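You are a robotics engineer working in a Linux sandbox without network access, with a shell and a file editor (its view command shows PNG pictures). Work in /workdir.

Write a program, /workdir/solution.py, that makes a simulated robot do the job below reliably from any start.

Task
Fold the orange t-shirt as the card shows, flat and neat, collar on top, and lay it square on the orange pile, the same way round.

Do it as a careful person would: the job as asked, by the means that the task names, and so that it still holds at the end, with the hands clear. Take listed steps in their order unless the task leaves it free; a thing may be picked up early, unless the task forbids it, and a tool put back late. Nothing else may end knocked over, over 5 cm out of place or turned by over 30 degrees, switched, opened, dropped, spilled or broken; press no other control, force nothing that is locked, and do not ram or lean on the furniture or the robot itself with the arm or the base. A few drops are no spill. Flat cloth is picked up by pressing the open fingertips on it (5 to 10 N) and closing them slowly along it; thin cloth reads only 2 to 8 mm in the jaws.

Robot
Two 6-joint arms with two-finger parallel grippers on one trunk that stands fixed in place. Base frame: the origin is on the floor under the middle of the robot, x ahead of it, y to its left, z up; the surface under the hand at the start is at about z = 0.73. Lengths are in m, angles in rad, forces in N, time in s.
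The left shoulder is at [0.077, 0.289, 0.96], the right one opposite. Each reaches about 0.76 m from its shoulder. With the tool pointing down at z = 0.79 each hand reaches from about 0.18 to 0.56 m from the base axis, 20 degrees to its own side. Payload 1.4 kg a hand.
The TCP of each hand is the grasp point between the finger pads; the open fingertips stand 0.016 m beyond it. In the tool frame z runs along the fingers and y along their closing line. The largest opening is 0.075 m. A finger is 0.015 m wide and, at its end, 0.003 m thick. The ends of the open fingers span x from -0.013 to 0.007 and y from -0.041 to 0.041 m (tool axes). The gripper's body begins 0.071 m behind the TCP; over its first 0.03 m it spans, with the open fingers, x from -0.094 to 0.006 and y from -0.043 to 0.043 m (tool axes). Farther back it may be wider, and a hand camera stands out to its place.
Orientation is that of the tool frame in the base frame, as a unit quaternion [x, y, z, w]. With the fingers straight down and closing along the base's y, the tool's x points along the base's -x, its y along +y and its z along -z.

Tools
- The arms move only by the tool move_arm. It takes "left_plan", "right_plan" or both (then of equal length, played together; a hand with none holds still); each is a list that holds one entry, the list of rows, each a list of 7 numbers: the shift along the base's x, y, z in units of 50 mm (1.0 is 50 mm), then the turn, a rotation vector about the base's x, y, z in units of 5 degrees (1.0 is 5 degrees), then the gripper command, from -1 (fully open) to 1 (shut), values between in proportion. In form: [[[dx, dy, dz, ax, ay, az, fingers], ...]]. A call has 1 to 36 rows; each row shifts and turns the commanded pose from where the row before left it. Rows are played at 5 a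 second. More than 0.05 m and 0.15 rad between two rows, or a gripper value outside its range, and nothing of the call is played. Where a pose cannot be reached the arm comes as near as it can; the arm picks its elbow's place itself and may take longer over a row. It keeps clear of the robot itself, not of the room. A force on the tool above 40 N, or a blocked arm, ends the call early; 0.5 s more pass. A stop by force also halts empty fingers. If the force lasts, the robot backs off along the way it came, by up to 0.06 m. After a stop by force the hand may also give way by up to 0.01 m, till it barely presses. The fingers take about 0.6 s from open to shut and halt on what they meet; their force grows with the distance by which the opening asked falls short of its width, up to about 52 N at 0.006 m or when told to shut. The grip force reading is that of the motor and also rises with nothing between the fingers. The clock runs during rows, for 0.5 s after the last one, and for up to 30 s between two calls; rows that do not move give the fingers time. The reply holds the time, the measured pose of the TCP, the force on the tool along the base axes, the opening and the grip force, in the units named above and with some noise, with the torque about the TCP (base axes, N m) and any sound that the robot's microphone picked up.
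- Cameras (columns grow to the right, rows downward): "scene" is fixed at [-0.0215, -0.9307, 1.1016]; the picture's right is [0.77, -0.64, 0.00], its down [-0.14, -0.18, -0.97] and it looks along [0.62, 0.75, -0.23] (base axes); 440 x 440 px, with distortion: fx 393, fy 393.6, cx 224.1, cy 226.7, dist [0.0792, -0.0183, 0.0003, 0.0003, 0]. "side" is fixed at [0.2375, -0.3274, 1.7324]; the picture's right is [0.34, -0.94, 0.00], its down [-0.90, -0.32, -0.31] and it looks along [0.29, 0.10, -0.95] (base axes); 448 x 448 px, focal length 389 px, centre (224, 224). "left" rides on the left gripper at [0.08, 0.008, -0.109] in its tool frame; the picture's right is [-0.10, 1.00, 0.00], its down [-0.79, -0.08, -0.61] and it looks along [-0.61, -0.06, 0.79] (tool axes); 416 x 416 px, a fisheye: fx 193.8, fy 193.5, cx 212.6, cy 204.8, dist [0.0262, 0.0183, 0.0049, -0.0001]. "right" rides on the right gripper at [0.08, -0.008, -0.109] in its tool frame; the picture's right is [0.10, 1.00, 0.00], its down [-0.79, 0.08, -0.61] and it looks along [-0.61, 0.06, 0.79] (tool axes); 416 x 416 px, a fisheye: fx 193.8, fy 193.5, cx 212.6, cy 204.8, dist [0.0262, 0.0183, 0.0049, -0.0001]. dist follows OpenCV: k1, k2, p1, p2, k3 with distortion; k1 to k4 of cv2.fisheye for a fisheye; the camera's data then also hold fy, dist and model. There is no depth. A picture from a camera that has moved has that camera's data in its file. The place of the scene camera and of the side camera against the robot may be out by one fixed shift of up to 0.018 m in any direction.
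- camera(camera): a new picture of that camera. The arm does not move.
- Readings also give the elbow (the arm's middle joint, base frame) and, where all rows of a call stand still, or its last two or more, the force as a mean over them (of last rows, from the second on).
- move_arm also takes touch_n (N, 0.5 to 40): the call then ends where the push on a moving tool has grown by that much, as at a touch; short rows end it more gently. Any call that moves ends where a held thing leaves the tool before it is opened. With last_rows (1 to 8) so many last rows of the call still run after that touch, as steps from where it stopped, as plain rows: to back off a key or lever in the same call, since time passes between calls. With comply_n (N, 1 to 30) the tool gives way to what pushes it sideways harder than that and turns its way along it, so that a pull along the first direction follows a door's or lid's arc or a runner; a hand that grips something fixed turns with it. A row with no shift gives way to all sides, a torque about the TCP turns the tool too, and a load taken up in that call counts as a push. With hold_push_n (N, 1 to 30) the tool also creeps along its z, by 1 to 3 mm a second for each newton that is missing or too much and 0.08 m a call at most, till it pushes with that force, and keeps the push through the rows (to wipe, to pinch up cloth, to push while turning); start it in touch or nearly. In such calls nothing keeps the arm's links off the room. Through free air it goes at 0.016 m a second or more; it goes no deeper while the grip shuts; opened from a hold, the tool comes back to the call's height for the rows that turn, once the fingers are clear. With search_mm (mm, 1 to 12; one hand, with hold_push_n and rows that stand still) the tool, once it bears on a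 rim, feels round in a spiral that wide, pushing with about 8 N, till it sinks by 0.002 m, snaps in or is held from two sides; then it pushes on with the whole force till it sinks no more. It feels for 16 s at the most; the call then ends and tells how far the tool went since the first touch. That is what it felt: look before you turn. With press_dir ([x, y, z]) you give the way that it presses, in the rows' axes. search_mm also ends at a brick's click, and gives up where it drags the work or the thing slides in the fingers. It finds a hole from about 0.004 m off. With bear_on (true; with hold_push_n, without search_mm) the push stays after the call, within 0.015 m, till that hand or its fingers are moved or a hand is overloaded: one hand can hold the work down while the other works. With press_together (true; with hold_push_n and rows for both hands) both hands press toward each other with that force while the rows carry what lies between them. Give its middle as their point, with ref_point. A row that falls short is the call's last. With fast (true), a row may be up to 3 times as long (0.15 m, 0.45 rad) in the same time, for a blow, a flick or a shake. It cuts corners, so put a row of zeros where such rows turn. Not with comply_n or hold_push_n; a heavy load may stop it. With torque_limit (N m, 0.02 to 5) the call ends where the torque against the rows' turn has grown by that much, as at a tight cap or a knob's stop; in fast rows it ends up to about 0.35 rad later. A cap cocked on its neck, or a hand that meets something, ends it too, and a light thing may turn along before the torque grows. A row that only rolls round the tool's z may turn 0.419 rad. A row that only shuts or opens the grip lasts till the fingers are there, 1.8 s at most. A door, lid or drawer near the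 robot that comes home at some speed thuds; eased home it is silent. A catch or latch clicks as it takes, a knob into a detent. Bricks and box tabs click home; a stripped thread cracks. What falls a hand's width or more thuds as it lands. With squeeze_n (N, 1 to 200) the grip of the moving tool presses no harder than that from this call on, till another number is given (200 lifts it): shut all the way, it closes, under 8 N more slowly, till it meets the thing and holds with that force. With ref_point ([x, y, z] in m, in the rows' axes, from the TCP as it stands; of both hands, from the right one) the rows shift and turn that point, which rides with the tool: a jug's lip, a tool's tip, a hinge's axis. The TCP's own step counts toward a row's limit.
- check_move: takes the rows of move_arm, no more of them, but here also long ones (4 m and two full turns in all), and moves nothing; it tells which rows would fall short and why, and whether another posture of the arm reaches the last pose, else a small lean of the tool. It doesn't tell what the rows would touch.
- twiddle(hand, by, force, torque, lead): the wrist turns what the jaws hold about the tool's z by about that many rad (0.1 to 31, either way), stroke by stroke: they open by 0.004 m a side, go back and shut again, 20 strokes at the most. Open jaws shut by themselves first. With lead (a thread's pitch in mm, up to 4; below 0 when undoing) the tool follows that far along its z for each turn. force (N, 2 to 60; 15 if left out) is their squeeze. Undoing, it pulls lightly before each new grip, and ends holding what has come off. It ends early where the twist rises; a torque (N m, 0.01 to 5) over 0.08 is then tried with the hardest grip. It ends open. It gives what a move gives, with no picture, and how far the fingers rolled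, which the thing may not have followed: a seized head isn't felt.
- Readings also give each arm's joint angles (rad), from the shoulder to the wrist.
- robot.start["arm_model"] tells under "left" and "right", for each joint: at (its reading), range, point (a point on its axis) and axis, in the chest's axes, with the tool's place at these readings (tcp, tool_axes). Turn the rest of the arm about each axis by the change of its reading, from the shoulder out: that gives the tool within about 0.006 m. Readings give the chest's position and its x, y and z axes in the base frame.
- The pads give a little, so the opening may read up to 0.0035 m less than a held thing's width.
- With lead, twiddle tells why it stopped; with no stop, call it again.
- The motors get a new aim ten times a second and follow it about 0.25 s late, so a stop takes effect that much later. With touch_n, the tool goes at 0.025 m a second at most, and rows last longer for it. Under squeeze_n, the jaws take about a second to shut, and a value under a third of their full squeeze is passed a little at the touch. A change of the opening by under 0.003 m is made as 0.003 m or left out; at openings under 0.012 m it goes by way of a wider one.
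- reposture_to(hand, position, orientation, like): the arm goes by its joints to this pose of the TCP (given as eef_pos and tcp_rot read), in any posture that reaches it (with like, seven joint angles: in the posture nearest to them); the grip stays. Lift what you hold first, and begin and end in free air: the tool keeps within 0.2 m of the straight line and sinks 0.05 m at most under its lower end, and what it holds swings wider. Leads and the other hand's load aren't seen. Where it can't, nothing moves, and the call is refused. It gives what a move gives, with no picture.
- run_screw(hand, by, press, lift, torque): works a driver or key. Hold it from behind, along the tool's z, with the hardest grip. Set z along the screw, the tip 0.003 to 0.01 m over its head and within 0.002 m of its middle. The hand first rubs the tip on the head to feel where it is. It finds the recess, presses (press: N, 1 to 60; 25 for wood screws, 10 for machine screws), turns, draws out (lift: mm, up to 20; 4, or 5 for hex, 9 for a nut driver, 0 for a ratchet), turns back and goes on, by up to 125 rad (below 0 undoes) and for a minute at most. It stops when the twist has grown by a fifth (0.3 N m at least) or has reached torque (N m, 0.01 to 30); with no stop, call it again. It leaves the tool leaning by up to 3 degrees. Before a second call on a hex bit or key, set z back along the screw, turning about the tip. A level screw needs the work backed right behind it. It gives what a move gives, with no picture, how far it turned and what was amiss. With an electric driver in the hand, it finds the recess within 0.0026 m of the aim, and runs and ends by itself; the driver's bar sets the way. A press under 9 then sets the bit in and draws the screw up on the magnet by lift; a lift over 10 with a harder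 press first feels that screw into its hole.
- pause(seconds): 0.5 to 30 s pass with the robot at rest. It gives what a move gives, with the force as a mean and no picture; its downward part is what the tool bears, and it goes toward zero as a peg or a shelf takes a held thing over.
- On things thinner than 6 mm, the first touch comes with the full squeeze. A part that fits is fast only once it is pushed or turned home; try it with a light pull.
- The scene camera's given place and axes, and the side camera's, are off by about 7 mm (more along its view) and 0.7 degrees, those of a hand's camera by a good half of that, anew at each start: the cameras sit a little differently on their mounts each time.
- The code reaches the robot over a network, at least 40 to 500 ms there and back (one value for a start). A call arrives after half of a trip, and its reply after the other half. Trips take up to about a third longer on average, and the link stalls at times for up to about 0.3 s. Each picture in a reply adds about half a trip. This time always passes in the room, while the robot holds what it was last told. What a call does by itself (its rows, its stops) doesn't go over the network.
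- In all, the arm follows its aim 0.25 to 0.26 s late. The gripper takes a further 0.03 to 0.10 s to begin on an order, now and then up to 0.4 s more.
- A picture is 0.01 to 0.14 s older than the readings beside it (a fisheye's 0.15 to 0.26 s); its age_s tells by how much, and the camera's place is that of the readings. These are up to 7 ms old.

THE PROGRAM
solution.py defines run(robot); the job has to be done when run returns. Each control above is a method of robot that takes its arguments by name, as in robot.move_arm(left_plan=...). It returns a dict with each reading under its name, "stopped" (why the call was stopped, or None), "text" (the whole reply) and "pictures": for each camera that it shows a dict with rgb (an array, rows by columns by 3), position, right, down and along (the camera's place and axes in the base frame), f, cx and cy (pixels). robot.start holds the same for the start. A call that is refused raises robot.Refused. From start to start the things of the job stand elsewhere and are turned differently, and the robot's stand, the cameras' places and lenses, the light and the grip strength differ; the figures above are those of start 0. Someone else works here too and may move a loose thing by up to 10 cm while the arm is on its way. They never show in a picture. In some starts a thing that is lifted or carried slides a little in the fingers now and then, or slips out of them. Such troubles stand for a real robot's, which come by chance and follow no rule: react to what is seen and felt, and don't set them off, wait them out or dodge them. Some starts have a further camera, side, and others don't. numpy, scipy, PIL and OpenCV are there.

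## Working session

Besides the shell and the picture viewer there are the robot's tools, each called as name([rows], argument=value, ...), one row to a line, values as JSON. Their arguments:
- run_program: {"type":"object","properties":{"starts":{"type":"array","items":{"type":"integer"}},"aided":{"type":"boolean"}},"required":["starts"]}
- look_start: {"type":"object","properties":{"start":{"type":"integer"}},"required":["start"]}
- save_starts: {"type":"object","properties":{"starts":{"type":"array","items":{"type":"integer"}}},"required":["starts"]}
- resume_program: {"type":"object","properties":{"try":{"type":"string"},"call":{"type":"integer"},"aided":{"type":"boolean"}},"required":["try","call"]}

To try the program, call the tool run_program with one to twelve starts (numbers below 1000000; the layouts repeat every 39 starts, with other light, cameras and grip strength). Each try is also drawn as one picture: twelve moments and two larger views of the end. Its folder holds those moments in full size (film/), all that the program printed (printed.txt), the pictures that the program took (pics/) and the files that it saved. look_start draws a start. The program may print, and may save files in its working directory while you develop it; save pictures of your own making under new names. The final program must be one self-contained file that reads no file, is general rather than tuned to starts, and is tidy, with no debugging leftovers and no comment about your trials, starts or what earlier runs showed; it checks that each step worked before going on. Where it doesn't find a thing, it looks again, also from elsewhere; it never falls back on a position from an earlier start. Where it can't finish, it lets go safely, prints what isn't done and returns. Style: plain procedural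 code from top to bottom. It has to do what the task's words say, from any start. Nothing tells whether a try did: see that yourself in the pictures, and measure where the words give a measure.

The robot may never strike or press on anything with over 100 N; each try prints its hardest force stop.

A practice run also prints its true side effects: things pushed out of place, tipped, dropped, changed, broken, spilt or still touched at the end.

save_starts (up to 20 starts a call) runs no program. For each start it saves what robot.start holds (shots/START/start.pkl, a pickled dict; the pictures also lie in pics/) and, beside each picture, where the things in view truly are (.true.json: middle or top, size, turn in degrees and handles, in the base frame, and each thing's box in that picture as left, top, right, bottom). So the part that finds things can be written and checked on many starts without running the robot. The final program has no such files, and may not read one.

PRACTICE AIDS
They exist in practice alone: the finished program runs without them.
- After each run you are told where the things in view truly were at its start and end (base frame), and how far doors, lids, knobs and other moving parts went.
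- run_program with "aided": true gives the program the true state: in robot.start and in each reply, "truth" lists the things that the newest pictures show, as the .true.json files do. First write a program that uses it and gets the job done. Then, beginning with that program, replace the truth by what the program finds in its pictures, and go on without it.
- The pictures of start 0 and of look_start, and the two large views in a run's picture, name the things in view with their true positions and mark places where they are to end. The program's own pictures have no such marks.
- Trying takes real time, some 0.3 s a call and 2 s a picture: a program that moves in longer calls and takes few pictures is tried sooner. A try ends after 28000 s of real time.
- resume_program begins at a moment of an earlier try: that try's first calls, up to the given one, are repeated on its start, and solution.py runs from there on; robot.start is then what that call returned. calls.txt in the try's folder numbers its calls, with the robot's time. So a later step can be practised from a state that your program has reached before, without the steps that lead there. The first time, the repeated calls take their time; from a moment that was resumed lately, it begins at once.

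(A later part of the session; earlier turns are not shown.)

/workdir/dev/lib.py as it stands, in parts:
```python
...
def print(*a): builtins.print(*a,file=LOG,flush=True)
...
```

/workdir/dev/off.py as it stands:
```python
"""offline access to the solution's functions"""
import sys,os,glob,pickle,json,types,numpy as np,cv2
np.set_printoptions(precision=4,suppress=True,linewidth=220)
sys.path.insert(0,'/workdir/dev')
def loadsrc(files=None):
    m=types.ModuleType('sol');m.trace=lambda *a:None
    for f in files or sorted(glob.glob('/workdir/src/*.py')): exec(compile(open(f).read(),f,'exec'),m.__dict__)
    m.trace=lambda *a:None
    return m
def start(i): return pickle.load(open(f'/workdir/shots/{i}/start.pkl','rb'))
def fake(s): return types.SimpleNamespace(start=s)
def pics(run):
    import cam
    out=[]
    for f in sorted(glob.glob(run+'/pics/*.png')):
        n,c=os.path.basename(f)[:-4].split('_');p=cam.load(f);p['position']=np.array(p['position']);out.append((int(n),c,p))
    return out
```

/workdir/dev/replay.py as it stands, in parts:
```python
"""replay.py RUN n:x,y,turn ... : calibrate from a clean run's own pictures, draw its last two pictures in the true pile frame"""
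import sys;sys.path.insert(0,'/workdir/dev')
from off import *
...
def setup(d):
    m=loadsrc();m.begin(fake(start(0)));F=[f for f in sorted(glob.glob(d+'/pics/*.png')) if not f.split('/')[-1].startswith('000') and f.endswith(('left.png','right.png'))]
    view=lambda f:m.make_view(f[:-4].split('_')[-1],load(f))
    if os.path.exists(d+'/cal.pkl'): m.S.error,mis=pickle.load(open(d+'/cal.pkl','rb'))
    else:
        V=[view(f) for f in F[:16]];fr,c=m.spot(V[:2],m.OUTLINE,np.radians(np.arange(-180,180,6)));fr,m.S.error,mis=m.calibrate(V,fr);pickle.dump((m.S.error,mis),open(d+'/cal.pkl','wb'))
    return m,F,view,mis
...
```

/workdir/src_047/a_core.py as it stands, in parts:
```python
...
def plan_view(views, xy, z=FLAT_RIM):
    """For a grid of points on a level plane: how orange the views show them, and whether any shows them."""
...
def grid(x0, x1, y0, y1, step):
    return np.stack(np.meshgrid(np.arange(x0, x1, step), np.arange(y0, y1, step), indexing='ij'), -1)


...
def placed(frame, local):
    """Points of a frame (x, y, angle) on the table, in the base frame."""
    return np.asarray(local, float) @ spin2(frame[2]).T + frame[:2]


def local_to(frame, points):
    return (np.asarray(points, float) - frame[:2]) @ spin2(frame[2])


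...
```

run_program(starts=[660,625,628,631,635,638,641,645,650,655,658,661])

```text
start 660: the program ran to its end; ended at 399 s after 173 calls; force stops 0; side effects: none; picture: runs/047_start660/film.png
truly, at the start (base frame, m): orange t-shirt middle [0.434, -0.1, 0.732], its own corners (two of the hem, then the upper outer ends) [[0.174, 0.082, 0.732], [0.174, -0.282, 0.733], [0.561, -0.375, 0.733], [0.561, 0.174, 0.733]], the middle of its top edge [0.658, -0.1, 0.732], 100% lying open; folded orange t-shirt middle [0.347, -0.508, 0.761], turned -67.0 degrees; folded orange t-shirt middle [0.345, -0.503, 0.74], turned -70.0 degrees
truly, at the end (base frame, m): orange t-shirt middle [0.337, -0.475, 0.782], its own corners (two of the hem, then the upper outer ends) [[0.417, -0.395, 0.781], [0.436, -0.459, 0.782], [0.343, -0.408, 0.787], [0.391, -0.511, 0.782]], the middle of its top edge [0.43, -0.399, 0.781], 26% lying open; folded orange t-shirt middle [0.347, -0.471, 0.761], turned -65.0 degrees; folded orange t-shirt middle [0.344, -0.469, 0.74], turned -68.0 degrees; small brown beer bottle middle [0.38, 0.453, 0.8], turned -10.0 degrees; small green beer bottle middle [0.467, 0.453, 0.8], turned 60.0 degrees; small brown beer bottle middle [0.38, 0.539, 0.8], turned -50.0 degrees; small green beer bottle middle [0.467, 0.539, 0.8], turned 20.0 degrees; caddy floor middle [0.26, 0.535, 0.759], turned -90.0 degrees; folding card middle [0.738, -0.529, 0.863], turned -89.0 degrees

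start 625: the program ran to its end; ended at 335 s after 152 calls; force stops 0; side effects: none; picture: runs/047_start625/film.png
truly, at the start (base frame, m): orange t-shirt middle [0.434, -0.05, 0.732], its own corners (two of the hem, then the upper outer ends) [[0.174, 0.132, 0.732], [0.174, -0.232, 0.733], [0.561, -0.325, 0.733], [0.561, 0.224, 0.733]], the middle of its top edge [0.658, -0.05, 0.732], 100% lying open; folded orange t-shirt middle [0.351, -0.454, 0.761], turned -69.0 degrees; folded orange t-shirt middle [0.349, -0.448, 0.74], turned -71.0 degrees
truly, at the end (base frame, m): orange t-shirt middle [0.333, -0.456, 0.781], its own corners (two of the hem, then the upper outer ends) [[0.421, -0.381, 0.783], [0.444, -0.444, 0.778], [0.339, -0.391, 0.786], [0.392, -0.483, 0.781]], the middle of its top edge [0.439, -0.399, 0.783], 28% lying open; folded orange t-shirt middle [0.351, -0.454, 0.761], turned -69.0 degrees; folded orange t-shirt middle [0.349, -0.448, 0.74], turned -71.0 degrees; small brown beer bottle middle [0.38, 0.503, 0.8], turned -10.0 degrees; small green beer bottle middle [0.467, 0.503, 0.8], turned 60.0 degrees; folding card middle [0.703, -0.483, 0.863], turned -91.0 degrees; small brown beer bottle middle [0.38, 0.589, 0.8], turned -50.0 degrees

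start 628: the program ran to its end; ended at 327 s after 155 calls; force stops 0; side effects: none; picture: runs/047_start628/film.png
truly, at the start (base frame, m): orange t-shirt middle [0.434, 0.0, 0.732], its own corners (two of the hem, then the upper outer ends) [[0.174, 0.182, 0.732], [0.174, -0.182, 0.733], [0.561, -0.275, 0.733], [0.561, 0.274, 0.733]], the middle of its top edge [0.658, 0.0, 0.732], 100% lying open; folded orange t-shirt middle [0.333, -0.378, 0.761], turned -105.0 degrees; folded orange t-shirt middle [0.331, -0.377, 0.74], turned -107.0 degrees
truly, at the end (base frame, m): orange t-shirt middle [0.322, -0.378, 0.782], its own corners (two of the hem, then the upper outer ends) [[0.436, -0.367, 0.781], [0.423, -0.439, 0.778], [0.357, -0.332, 0.789], [0.33, -0.424, 0.781]], the middle of its top edge [0.444, -0.405, 0.776], 27% lying open; folded orange t-shirt middle [0.333, -0.378, 0.761], turned -105.0 degrees; folded orange t-shirt middle [0.331, -0.377, 0.74], turned -107.0 degrees; small brown beer bottle middle [0.38, 0.553, 0.8], turned -10.0 degrees; small green beer bottle middle [0.467, 0.553, 0.8], turned 60.0 degrees; folding card middle [0.734, -0.43, 0.863], turned -90.0 degrees

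start 631: the program ran to its end; ended at 341 s after 154 calls; force stops 0; side effects: none; picture: runs/047_start631/film.png
truly, at the start (base frame, m): orange t-shirt middle [0.434, 0.05, 0.732], its own corners (two of the hem, then the upper outer ends) [[0.174, 0.232, 0.732], [0.174, -0.132, 0.733], [0.561, -0.225, 0.733], [0.561, 0.324, 0.733]], the middle of its top edge [0.658, 0.05, 0.732], 100% lying open; folded orange t-shirt middle [0.369, -0.349, 0.761], turned -91.0 degrees; folded orange t-shirt middle [0.366, -0.347, 0.74], turned -93.0 degrees; small brown beer bottle middle [0.38, 0.603, 0.8], turned -10.0 degrees; small green beer bottle middle [0.467, 0.603, 0.8], turned 60.0 degrees
truly, at the end (base frame, m): orange t-shirt middle [0.358, -0.352, 0.782], its own corners (two of the hem, then the upper outer ends) [[0.461, -0.303, 0.781], [0.456, -0.368, 0.782], [0.39, -0.29, 0.785], [0.384, -0.406, 0.783]], the middle of its top edge [0.479, -0.33, 0.774], 27% lying open; folded orange t-shirt middle [0.37, -0.35, 0.761], turned -91.0 degrees; folded orange t-shirt middle [0.367, -0.348, 0.74], turned -93.0 degrees; folding card middle [0.723, -0.364, 0.863], turned -91.0 degrees; small brown beer bottle middle [0.38, 0.603, 0.8], turned -10.0 degrees

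start 635: the program ran to its end; ended at 351 s after 155 calls; force stops 0; side effects: none; picture: runs/047_start635/film.png
truly, at the start (base frame, m): orange t-shirt middle [0.484, 0.1, 0.732], its own corners (two of the hem, then the upper outer ends) [[0.224, 0.282, 0.732], [0.224, -0.082, 0.733], [0.611, -0.175, 0.733], [0.611, 0.374, 0.733]], the middle of its top edge [0.708, 0.1, 0.732], 100% lying open; folded orange t-shirt middle [0.449, -0.318, 0.761], turned -78.0 degrees; folded orange t-shirt middle [0.448, -0.309, 0.74], turned -81.0 degrees
truly, at the end (base frame, m): orange t-shirt middle [0.435, -0.32, 0.782], its own corners (two of the hem, then the upper outer ends) [[0.54, -0.262, 0.782], [0.523, -0.332, 0.78], [0.457, -0.259, 0.785], [0.475, -0.353, 0.78]], the middle of its top edge [0.554, -0.299, 0.781], 28% lying open; folded orange t-shirt middle [0.449, -0.318, 0.761], turned -78.0 degrees; folded orange t-shirt middle [0.448, -0.309, 0.74], turned -81.0 degrees; folding card middle [0.765, -0.323, 0.863], turned -89.0 degrees

start 638: the program ran to its end; ended at 367 s after 176 calls; force stops 0; side effects: none; picture: runs/047_start638/film.png
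truly, at the start (base frame, m): orange t-shirt middle [0.434, 0.0, 0.732], its own corners (two of the hem, then the upper outer ends) [[0.174, 0.182, 0.732], [0.174, -0.182, 0.733], [0.561, -0.275, 0.733], [0.561, 0.274, 0.733]], the middle of its top edge [0.658, 0.0, 0.732], 100% lying open; folded orange t-shirt middle [0.33, -0.386, 0.761], turned -75.0 degrees; folded orange t-shirt middle [0.329, -0.377, 0.74], turned -77.0 degrees
truly, at the end (base frame, m): orange t-shirt middle [0.325, -0.388, 0.782], its own corners (two of the hem, then the upper outer ends) [[0.411, -0.333, 0.782], [0.402, -0.402, 0.777], [0.348, -0.32, 0.785], [0.367, -0.414, 0.78]], the middle of its top edge [0.448, -0.352, 0.769], 29% lying open; folded orange t-shirt middle [0.33, -0.386, 0.761], turned -75.0 degrees; folded orange t-shirt middle [0.329, -0.377, 0.74], turned -77.0 degrees; small brown beer bottle middle [0.38, 0.553, 0.8], turned -10.0 degrees; small green beer bottle middle [0.467, 0.553, 0.8], turned 60.0 degrees; folding card middle [0.72, -0.421, 0.863], turned -90.0 degrees

start 641: the program ran to its end; ended at 300 s after 153 calls; force stops 0; side effects: none; picture: runs/047_start641/film.png
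truly, at the start (base frame, m): orange t-shirt middle [0.434, -0.05, 0.732], its own corners (two of the hem, then the upper outer ends) [[0.174, 0.132, 0.732], [0.174, -0.232, 0.733], [0.561, -0.325, 0.733], [0.561, 0.224, 0.733]], the middle of its top edge [0.658, -0.05, 0.732], 100% lying open; folded orange t-shirt middle [0.316, -0.436, 0.761], turned -91.0 degrees; folded orange t-shirt middle [0.313, -0.433, 0.74], turned -93.0 degrees; small brown beer bottle middle [0.38, 0.503, 0.8], turned -10.0 degrees; small green beer bottle middle [0.467, 0.503, 0.8], turned 60.0 degrees
truly, at the end (base frame, m): orange t-shirt middle [0.298, -0.438, 0.781], its own corners (two of the hem, then the upper outer ends) [[0.415, -0.393, 0.78], [0.396, -0.47, 0.78], [0.324, -0.383, 0.788], [0.318, -0.476, 0.784]], the middle of its top edge [0.417, -0.443, 0.779], 27% lying open; folded orange t-shirt middle [0.317, -0.436, 0.761], turned -90.0 degrees; folded orange t-shirt middle [0.314, -0.434, 0.74], turned -93.0 degrees; small brown beer bottle middle [0.38, 0.503, 0.8], turned -10.0 degrees; small green beer bottle middle [0.467, 0.503, 0.8], turned 60.0 degrees; small brown beer bottle middle [0.38, 0.589, 0.8], turned -50.0 degrees; small green beer bottle middle [0.467, 0.589, 0.8], turned 20.0 degrees; folding card middle [0.724, -0.475, 0.863], turned -88.0 degrees

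start 645: the program ran to its end; ended at 332 s after 174 calls; force stops 0; side effects: none; picture: runs/047_start645/film.png
truly, at the start (base frame, m): orange t-shirt middle [0.484, -0.1, 0.732], its own corners (two of the hem, then the upper outer ends) [[0.224, 0.082, 0.732], [0.224, -0.282, 0.733], [0.611, -0.375, 0.733], [0.611, 0.174, 0.733]], the middle of its top edge [0.708, -0.1, 0.732], 100% lying open; folded orange t-shirt middle [0.358, -0.487, 0.761], turned -88.0 degrees; folded orange t-shirt middle [0.356, -0.483, 0.74], turned -90.0 degrees; small brown beer bottle middle [0.43, 0.453, 0.8], turned -10.0 degrees; small green beer bottle middle [0.517, 0.453, 0.8], turned 60.0 degrees
truly, at the end (base frame, m): orange t-shirt middle [0.343, -0.466, 0.782], its own corners (two of the hem, then the upper outer ends) [[0.442, -0.392, 0.78], [0.447, -0.467, 0.781], [0.366, -0.4, 0.785], [0.38, -0.495, 0.782]], the middle of its top edge [0.459, -0.436, 0.773], 28% lying open; folded orange t-shirt middle [0.355, -0.464, 0.761], turned -76.0 degrees; folded orange t-shirt middle [0.355, -0.454, 0.74], turned -79.0 degrees; small brown beer bottle middle [0.43, 0.453, 0.8], turned -10.0 degrees; small green beer bottle middle [0.517, 0.453, 0.8], turned 60.0 degrees; small brown beer bottle middle [0.43, 0.539, 0.8], turned -50.0 degrees; caddy floor middle [0.31, 0.535, 0.759], turned -90.0 degrees; small green beer bottle middle [0.517, 0.539, 0.8], turned 20.0 degrees; folding card middle [0.769, -0.51, 0.863], turned -90.0 degrees

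start 650: the program ran to its end; ended at 325 s after 153 calls; force stops 0; side effects: none; picture: runs/047_start650/film.png
truly, at the start (base frame, m): orange t-shirt middle [0.484, 0.05, 0.732], its own corners (two of the hem, then the upper outer ends) [[0.224, 0.232, 0.732], [0.224, -0.132, 0.733], [0.611, -0.224, 0.733], [0.611, 0.324, 0.733]], the middle of its top edge [0.708, 0.05, 0.732], 100% lying open; folded orange t-shirt middle [0.36, -0.354, 0.761], turned -95.0 degrees; folded orange t-shirt middle [0.358, -0.356, 0.74], turned -98.0 degrees
truly, at the end (base frame, m): orange t-shirt middle [0.356, -0.357, 0.781], its own corners (two of the hem, then the upper outer ends) [[0.462, -0.336, 0.786], [0.463, -0.381, 0.779], [0.381, -0.301, 0.787], [0.389, -0.408, 0.781]], the middle of its top edge [0.479, -0.361, 0.776], 27% lying open; folded orange t-shirt middle [0.362, -0.354, 0.761], turned -96.0 degrees; folded orange t-shirt middle [0.359, -0.356, 0.74], turned -99.0 degrees

start 655: the program ran to its end; ended at 330 s after 158 calls; force stops 0; side effects: none; picture: runs/047_start655/film.png
truly, at the start (base frame, m): orange t-shirt middle [0.434, 0.0, 0.732], its own corners (two of the hem, then the upper outer ends) [[0.174, 0.182, 0.732], [0.174, -0.182, 0.733], [0.561, -0.275, 0.733], [0.561, 0.274, 0.733]], the middle of its top edge [0.658, 0.0, 0.732], 100% lying open; folded orange t-shirt middle [0.33, -0.404, 0.761], turned -103.0 degrees; folded orange t-shirt middle [0.329, -0.404, 0.74], turned -106.0 degrees
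truly, at the end (base frame, m): orange t-shirt middle [0.314, -0.403, 0.781], its own corners (two of the hem, then the upper outer ends) [[0.425, -0.4, 0.784], [0.383, -0.474, 0.781], [0.364, -0.359, 0.785], [0.332, -0.463, 0.78]], the middle of its top edge [0.436, -0.427, 0.773], 28% lying open; folded orange t-shirt middle [0.331, -0.405, 0.761], turned -103.0 degrees; folded orange t-shirt middle [0.329, -0.405, 0.74], turned -105.0 degrees; small brown beer bottle middle [0.38, 0.553, 0.8], turned -10.0 degrees; small green beer bottle middle [0.467, 0.553, 0.8], turned 60.0 degrees; folding card middle [0.734, -0.43, 0.863], turned -90.0 degrees

start 658: the program ran to its end; ended at 347 s after 188 calls; force stops 0; side effects: none; picture: runs/047_start658/film.png
truly, at the start (base frame, m): orange t-shirt middle [0.484, -0.1, 0.732], its own corners (two of the hem, then the upper outer ends) [[0.224, 0.082, 0.732], [0.224, -0.282, 0.733], [0.611, -0.375, 0.733], [0.611, 0.174, 0.733]], the middle of its top edge [0.708, -0.1, 0.732], 100% lying open; folded orange t-shirt middle [0.377, -0.469, 0.761], turned -90.0 degrees; folded orange t-shirt middle [0.374, -0.466, 0.74], turned -92.0 degrees
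truly, at the end (base frame, m): orange t-shirt middle [0.369, -0.447, 0.782], its own corners (two of the hem, then the upper outer ends) [[0.458, -0.366, 0.782], [0.481, -0.438, 0.786], [0.376, -0.386, 0.785], [0.412, -0.475, 0.781]], the middle of its top edge [0.479, -0.405, 0.774], 27% lying open; folded orange t-shirt middle [0.385, -0.442, 0.761], turned -71.0 degrees; folded orange t-shirt middle [0.383, -0.434, 0.74], turned -73.0 degrees; small brown beer bottle middle [0.43, 0.453, 0.8], turned -10.0 degrees; small green beer bottle middle [0.517, 0.453, 0.8], turned 60.0 degrees; small brown beer bottle middle [0.43, 0.539, 0.8], turned -50.0 degrees; caddy floor middle [0.31, 0.535, 0.759], turned -90.0 degrees; small green beer bottle middle [0.517, 0.539, 0.8], turned 20.0 degrees; folding card middle [0.769, -0.516, 0.863], turned -93.0 degrees

start 661: the program ran to its end; ended at 284 s after 152 calls; force stops 0; side effects: none; picture: runs/047_start661/film.png
truly, at the start (base frame, m): orange t-shirt middle [0.434, 0.0, 0.732], its own corners (two of the hem, then the upper outer ends) [[0.174, 0.182, 0.732], [0.174, -0.182, 0.733], [0.561, -0.275, 0.733], [0.561, 0.274, 0.733]], the middle of its top edge [0.658, 0.0, 0.732], 100% lying open; folded orange t-shirt middle [0.371, -0.408, 0.761], turned -86.0 degrees; folded orange t-shirt middle [0.37, -0.403, 0.74], turned -89.0 degrees; small brown beer bottle middle [0.38, 0.553, 0.8], turned -10.0 degrees; small green beer bottle middle [0.467, 0.553, 0.8], turned 60.0 degrees
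truly, at the end (base frame, m): orange t-shirt middle [0.359, -0.408, 0.782], its own corners (two of the hem, then the upper outer ends) [[0.471, -0.356, 0.785], [0.471, -0.44, 0.777], [0.38, -0.346, 0.786], [0.401, -0.453, 0.781]], the middle of its top edge [0.475, -0.39, 0.782], 27% lying open; folded orange t-shirt middle [0.371, -0.408, 0.761], turned -86.0 degrees; folded orange t-shirt middle [0.37, -0.403, 0.74], turned -89.0 degrees; folding card middle [0.726, -0.419, 0.863], turned -93.0 degrees
```

```bash
cd /workdir; cmp solution.py final_v4.py && echo same; for d in runs/047_start*; do echo "$d: $(cat $d/printed.txt)"; done; python3 dev/replay.py 047 660:0.347,-0.471,-65 625:0.351,-0.454,-69 628:0.333,-0.378,-105 631:0.37,-0.35,-91 635:0.449,-0.318,-78 638:0.33,-0.386,-75 641:0.317,-0.436,-90 645:0.355,-0.464,-76 650:0.362,-0.354,-96 655:0.331,-0.405,-103 658:0.385,-0.442,-71 661:0.371,-0.408,-86
```

```text
same
runs/047_start625: 
runs/047_start628: 
runs/047_start631: 
runs/047_start635: 
runs/047_start638: 
runs/047_start641: 
runs/047_start645: 
runs/047_start650: 
runs/047_start655: 
runs/047_start658: 
runs/047_start660: 
runs/047_start661: 
660 pics 63 calibration miss max 0.0007
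625 pics 59 calibration miss max 0.0007
635 pics 59 calibration miss max 0.0012
638 pics 66 calibration miss max 0.0012
650 pics 59 calibration miss max 0.0014
655 pics 59 calibration miss max 0.0007
628 pics 60 calibration miss max 0.0010
631 pics 59 calibration miss max 0.0007
641 pics 59 calibration miss max 0.0007
645 pics 63 calibration miss max 0.0012
658 pics 65 calibration miss max 0.0013
661 pics 59 calibration miss max 0.0011
```

View /tmp/a.png

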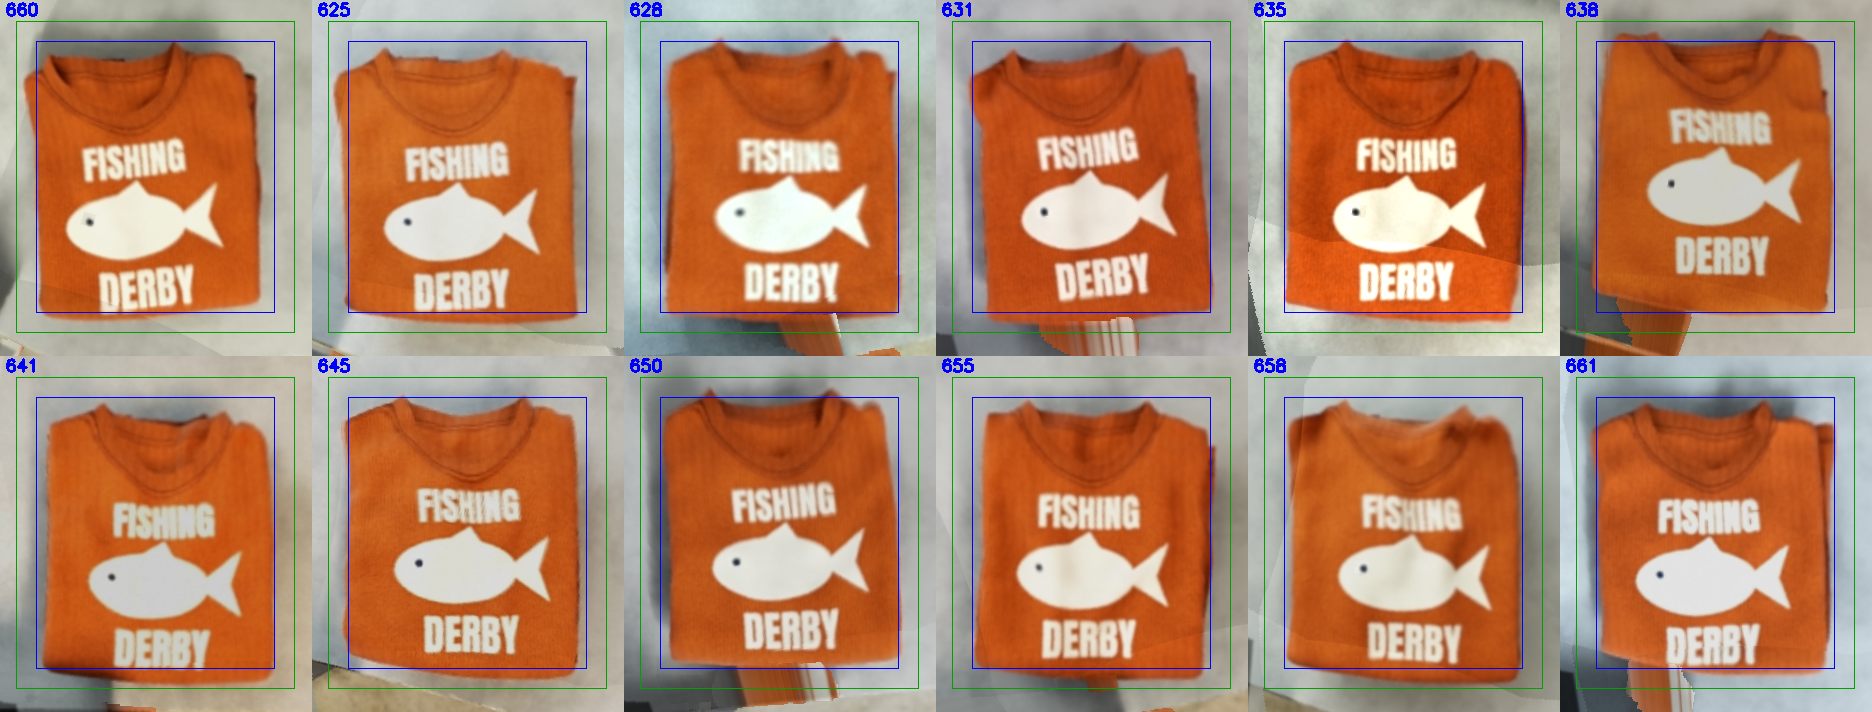

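```bash
cd /workdir; cat > /tmp/meas.py <<'E'
import sys;sys.path.insert(0,'/workdir/dev')
from replay import *
# start: (pile at start x,y,turn), (pile at end), neck at end
T={660:((.347,-.508,-67),(.347,-.471,-65),(.43,-.399)),625:((.351,-.454,-69),(.351,-.454,-69),(.439,-.399)),628:((.333,-.378,-105),(.333,-.378,-105),(.444,-.405)),
631:((.369,-.349,-91),(.37,-.35,-91),(.479,-.33)),635:((.449,-.318,-78),(.449,-.318,-78),(.554,-.299)),638:((.33,-.386,-75),(.33,-.386,-75),(.448,-.352)),
641:((.316,-.436,-91),(.317,-.436,-90),(.417,-.443)),645:((.358,-.487,-88),(.355,-.464,-76),(.459,-.436)),650:((.36,-.354,-95),(.362,-.354,-96),(.479,-.361)),
655:((.33,-.404,-103),(.331,-.405,-103),(.436,-.427)),658:((.377,-.469,-90),(.385,-.442,-71),(.479,-.405)),661:((.371,-.408,-86),(.371,-.408,-86),(.475,-.39))}
raw=[]
for n,(a,b,nk) in T.items():
    m,F,view,mis=setup(f'/workdir/runs/047_start{n}');fr=np.array([b[0],b[1],np.radians(b[2]+90)]);V=[view(f) for f in F[-2:]]
    g=m.grid(-0.2,0.2,-0.2,0.2,0.001);c,seen=m.plan_view(V,m.placed(fr,g),0.782)
    mask=cv2.morphologyEx((seen&(c>0.5)|((np.abs(g[...,0])<0.09)&(np.abs(g[...,1])<0.08))).astype(np.uint8),cv2.MORPH_OPEN,np.ones((3,3)));L=cv2.connectedComponents(mask)[1];P=g[L==L[200,200]]*1e3
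    lo,hi=P.min(0),P.max(0);k=m.local_to(fr,nk)*1e3
    print(n,'outline u %4.0f..%3.0f v %4.0f..%3.0f (box +-122, +-107.5) size %3.0f x %3.0f | neck %3.0f %3.0f | pile moved %2.0f mm %2d deg'%(lo[0],hi[0],lo[1],hi[1],*(hi-lo),*k,1e3*np.hypot(b[0]-a[0],b[1]-a[1]),b[2]-a[2]))
    print('     ',''.join(f[:-4].split('_')[-1][0] for f in F[16:]))
    im=cv2.imread(F[-1])[:,:,:].copy();im=cv2.resize(im,(310,310));cv2.putText(im,str(n),(5,15),0,0.55,(255,255,0),2);raw.append(im)
cv2.imwrite('/tmp/a.png',np.vstack([np.hstack(raw[:6]),np.hstack(raw[6:])]))
E
python3 /tmp/meas.py; python3 - <<'E'
import cv2,numpy as np
ims=[]
for n in (660,625,628,631,635,638,641,645,650,655,658,661):
    im=cv2.imread(f'/workdir/runs/047_start{n}/film.png')[600:,100:540];im=cv2.resize(im,(330,300));cv2.putText(im,str(n),(20,18),0,0.6,(255,255,0),2);ims.append(im)
cv2.imwrite('/tmp/b.png',np.vstack([np.hstack(ims[:6]),np.hstack(ims[6:])]))
E
```

```text
660 outline u -129..121 v  -95..118 (box +-122, +-107.5) size 250 x 213 | neck 106  30 | pile moved 37 mm  2 deg
      lrlrlrlrlrlrlrlrrrrrrrlrlrlrlrlrlrlrlrlrrrlrrrr
625 outline u -132..115 v  -99..120 (box +-122, +-107.5) size 247 x 219 | neck 102  20 | pile moved  0 mm  0 deg
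      lrlrlrlrlrlrlrlrrrlrlrlrlrlrlrlrlrlrrrlrrrr
628 outline u -128..123 v -108..103 (box +-122, +-107.5) size 251 x 211 | neck 114   3 | pile moved  0 mm  0 deg
      lrlrlrlrlrlrlrlrrrlrlrlrlrlrlrlrlrlrrrlrrrrr
631 outline u -132..122 v -109..110 (box +-122, +-107.5) size 254 x 219 | neck 109  22 | pile moved  1 mm  0 deg
      lrlrlrlrlrlrlrlrrrlrlrlrlrlrlrlrlrlrrrlrrrr
635 outline u -130..123 v -110..107 (box +-122, +-107.5) size 253 x 217 | neck 107  -3 | pile moved  0 mm  0 deg
      lrlrlrlrlrlrlrlrrrlrlrlrlrlrlrlrlrlrrrlrrrr
638 outline u -124..133 v -106..112 (box +-122, +-107.5) size 257 x 218 | neck 123   2 | pile moved  0 mm  0 deg
      lrlrlrlrlrlrlrlrrrlrlrlrlrlrlrlrlrlrrrlrlrrrlrrrrr
641 outline u -137..116 v -107..102 (box +-122, +-107.5) size 253 x 209 | neck 100  -7 | pile moved  1 mm  1 deg
      lrlrlrlrlrlrlrlrrrlrlrlrlrlrlrlrlrlrrrlrrrr
645 outline u -132..123 v -101..112 (box +-122, +-107.5) size 255 x 213 | neck 108   2 | pile moved 23 mm 12 deg
      lrlrlrlrlrlrlrlrrrrrrrlrlrlrlrlrlrlrlrlrrrlrrrr
650 outline u -119..129 v -109..105 (box +-122, +-107.5) size 248 x 214 | neck 117   5 | pile moved  2 mm -1 deg
      lrlrlrlrlrlrlrlrrrlrlrlrlrlrlrlrlrlrrrlrrrr
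655 outline u -132..118 v -111..106 (box +-122, +-107.5) size 250 x 217 | neck 107   2 | pile moved  1 mm  0 deg
      lrlrlrlrlrlrlrlrrrlrlrlrlrlrlrlrlrlrrrlrrrr
658 outline u -136..118 v -105..105 (box +-122, +-107.5) size 254 x 210 | neck 101   4 | pile moved 28 mm 19 deg
      lrlrlrlrlrlrlrlrrrrrrrrrlrlrlrlrlrlrlrlrlrrrlrrrr
661 outline u -126..119 v -106..112 (box +-122, +-107.5) size 245 x 218 | neck 105  11 | pile moved  0 mm  0 deg
      lrlrlrlrlrlrlrlrrrlrlrlrlrlrlrlrlrlrrrlrrrr
```

View /tmp/a.png

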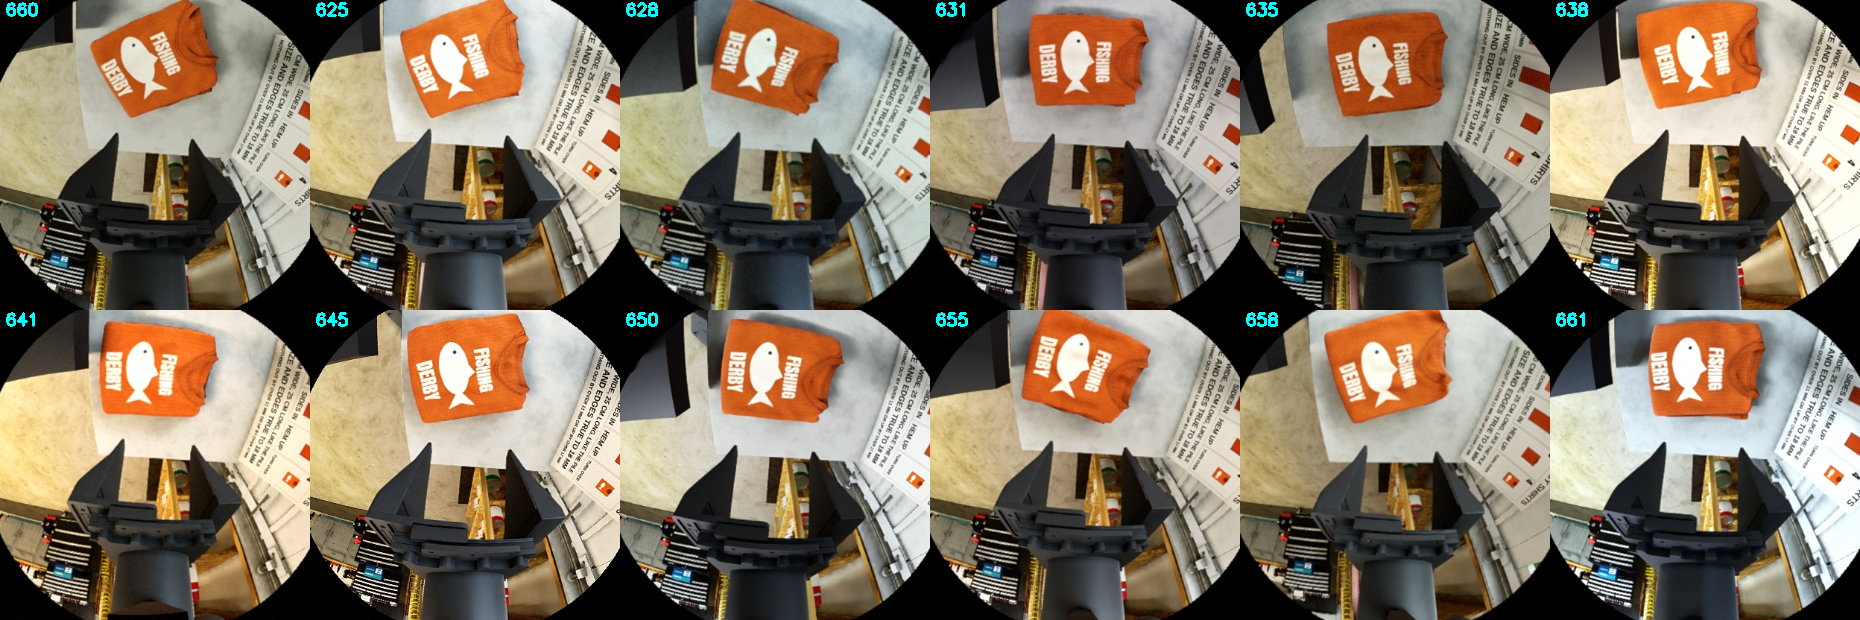

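View /tmp/b.png

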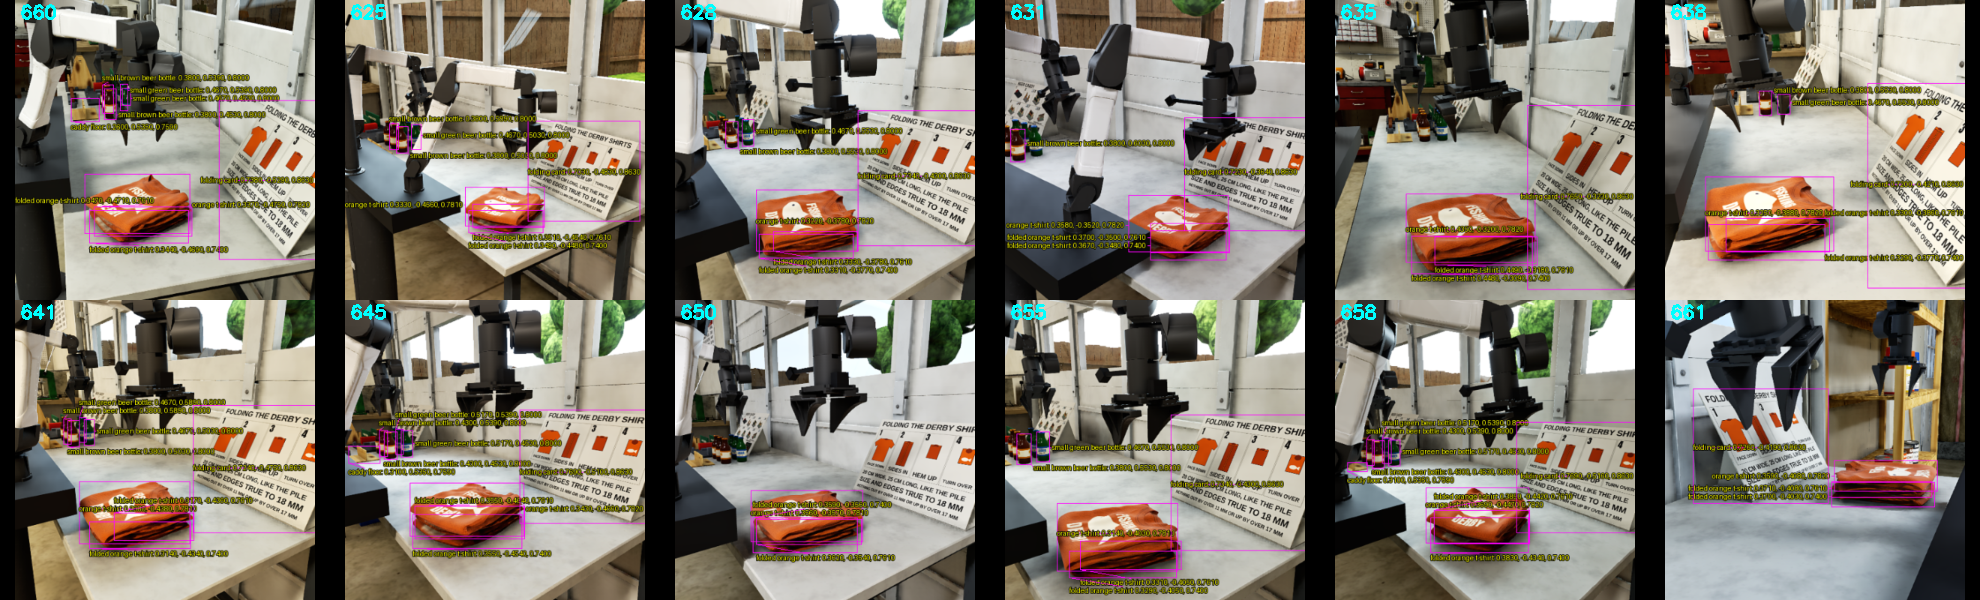

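```bash
cd /workdir; tail -62 runs/047_start638/calls.txt | head -46 | tr '\n' ';'; echo; grep -nE "open\(|truth|pickle|imwrite|import os|print\(" solution.py; awk 'length>120' solution.py | wc -l; cmp solution.py runs/047_start661/solution.py && echo "solution.py is the file that was tried"
```

```text
115 204.5 s move_arm;116 205.9 s move_arm;117 207.5 s move_arm;118 209.2 s move_arm;119 211.4 s move_arm;120 211.4 s camera;121 211.6 s camera;122 212.9 s move_arm;123 216.9 s move_arm;124 217.0 s camera;125 221.1 s move_arm;126 221.2 s camera;127 223.5 s move_arm;128 225.9 s move_arm;129 226.0 s camera;130 226.1 s camera;131 227.6 s move_arm;132 228.6 s move_arm;133 230.2 s move_arm;134 238.8 s move_arm;135 240.4 s move_arm;136 242.4 s move_arm;137 248.5 s move_arm;138 248.6 s camera;139 248.7 s camera;140 250.0 s move_arm;141 254.0 s move_arm;142 254.1 s camera;143 258.1 s move_arm;144 258.2 s camera;145 260.6 s move_arm;146 263.0 s move_arm;147 263.1 s camera;148 263.2 s camera;149 264.7 s move_arm;150 265.9 s move_arm;151 267.5 s move_arm;152 280.5 s move_arm;153 282.1 s move_arm;154 288.6 s move_arm;155 290.6 s move_arm;156 295.1 s move_arm;157 295.2 s camera;158 299.2 s move_arm;159 301.3 s move_arm;160 302.3 s move_arm;
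1104:        print('The hands could not be lifted clear:', trouble)
1138:        print('Stopped, because %s. Not done: %s.' % (trouble, ', '.join(todo)))
0
solution.py is the file that was tried
```

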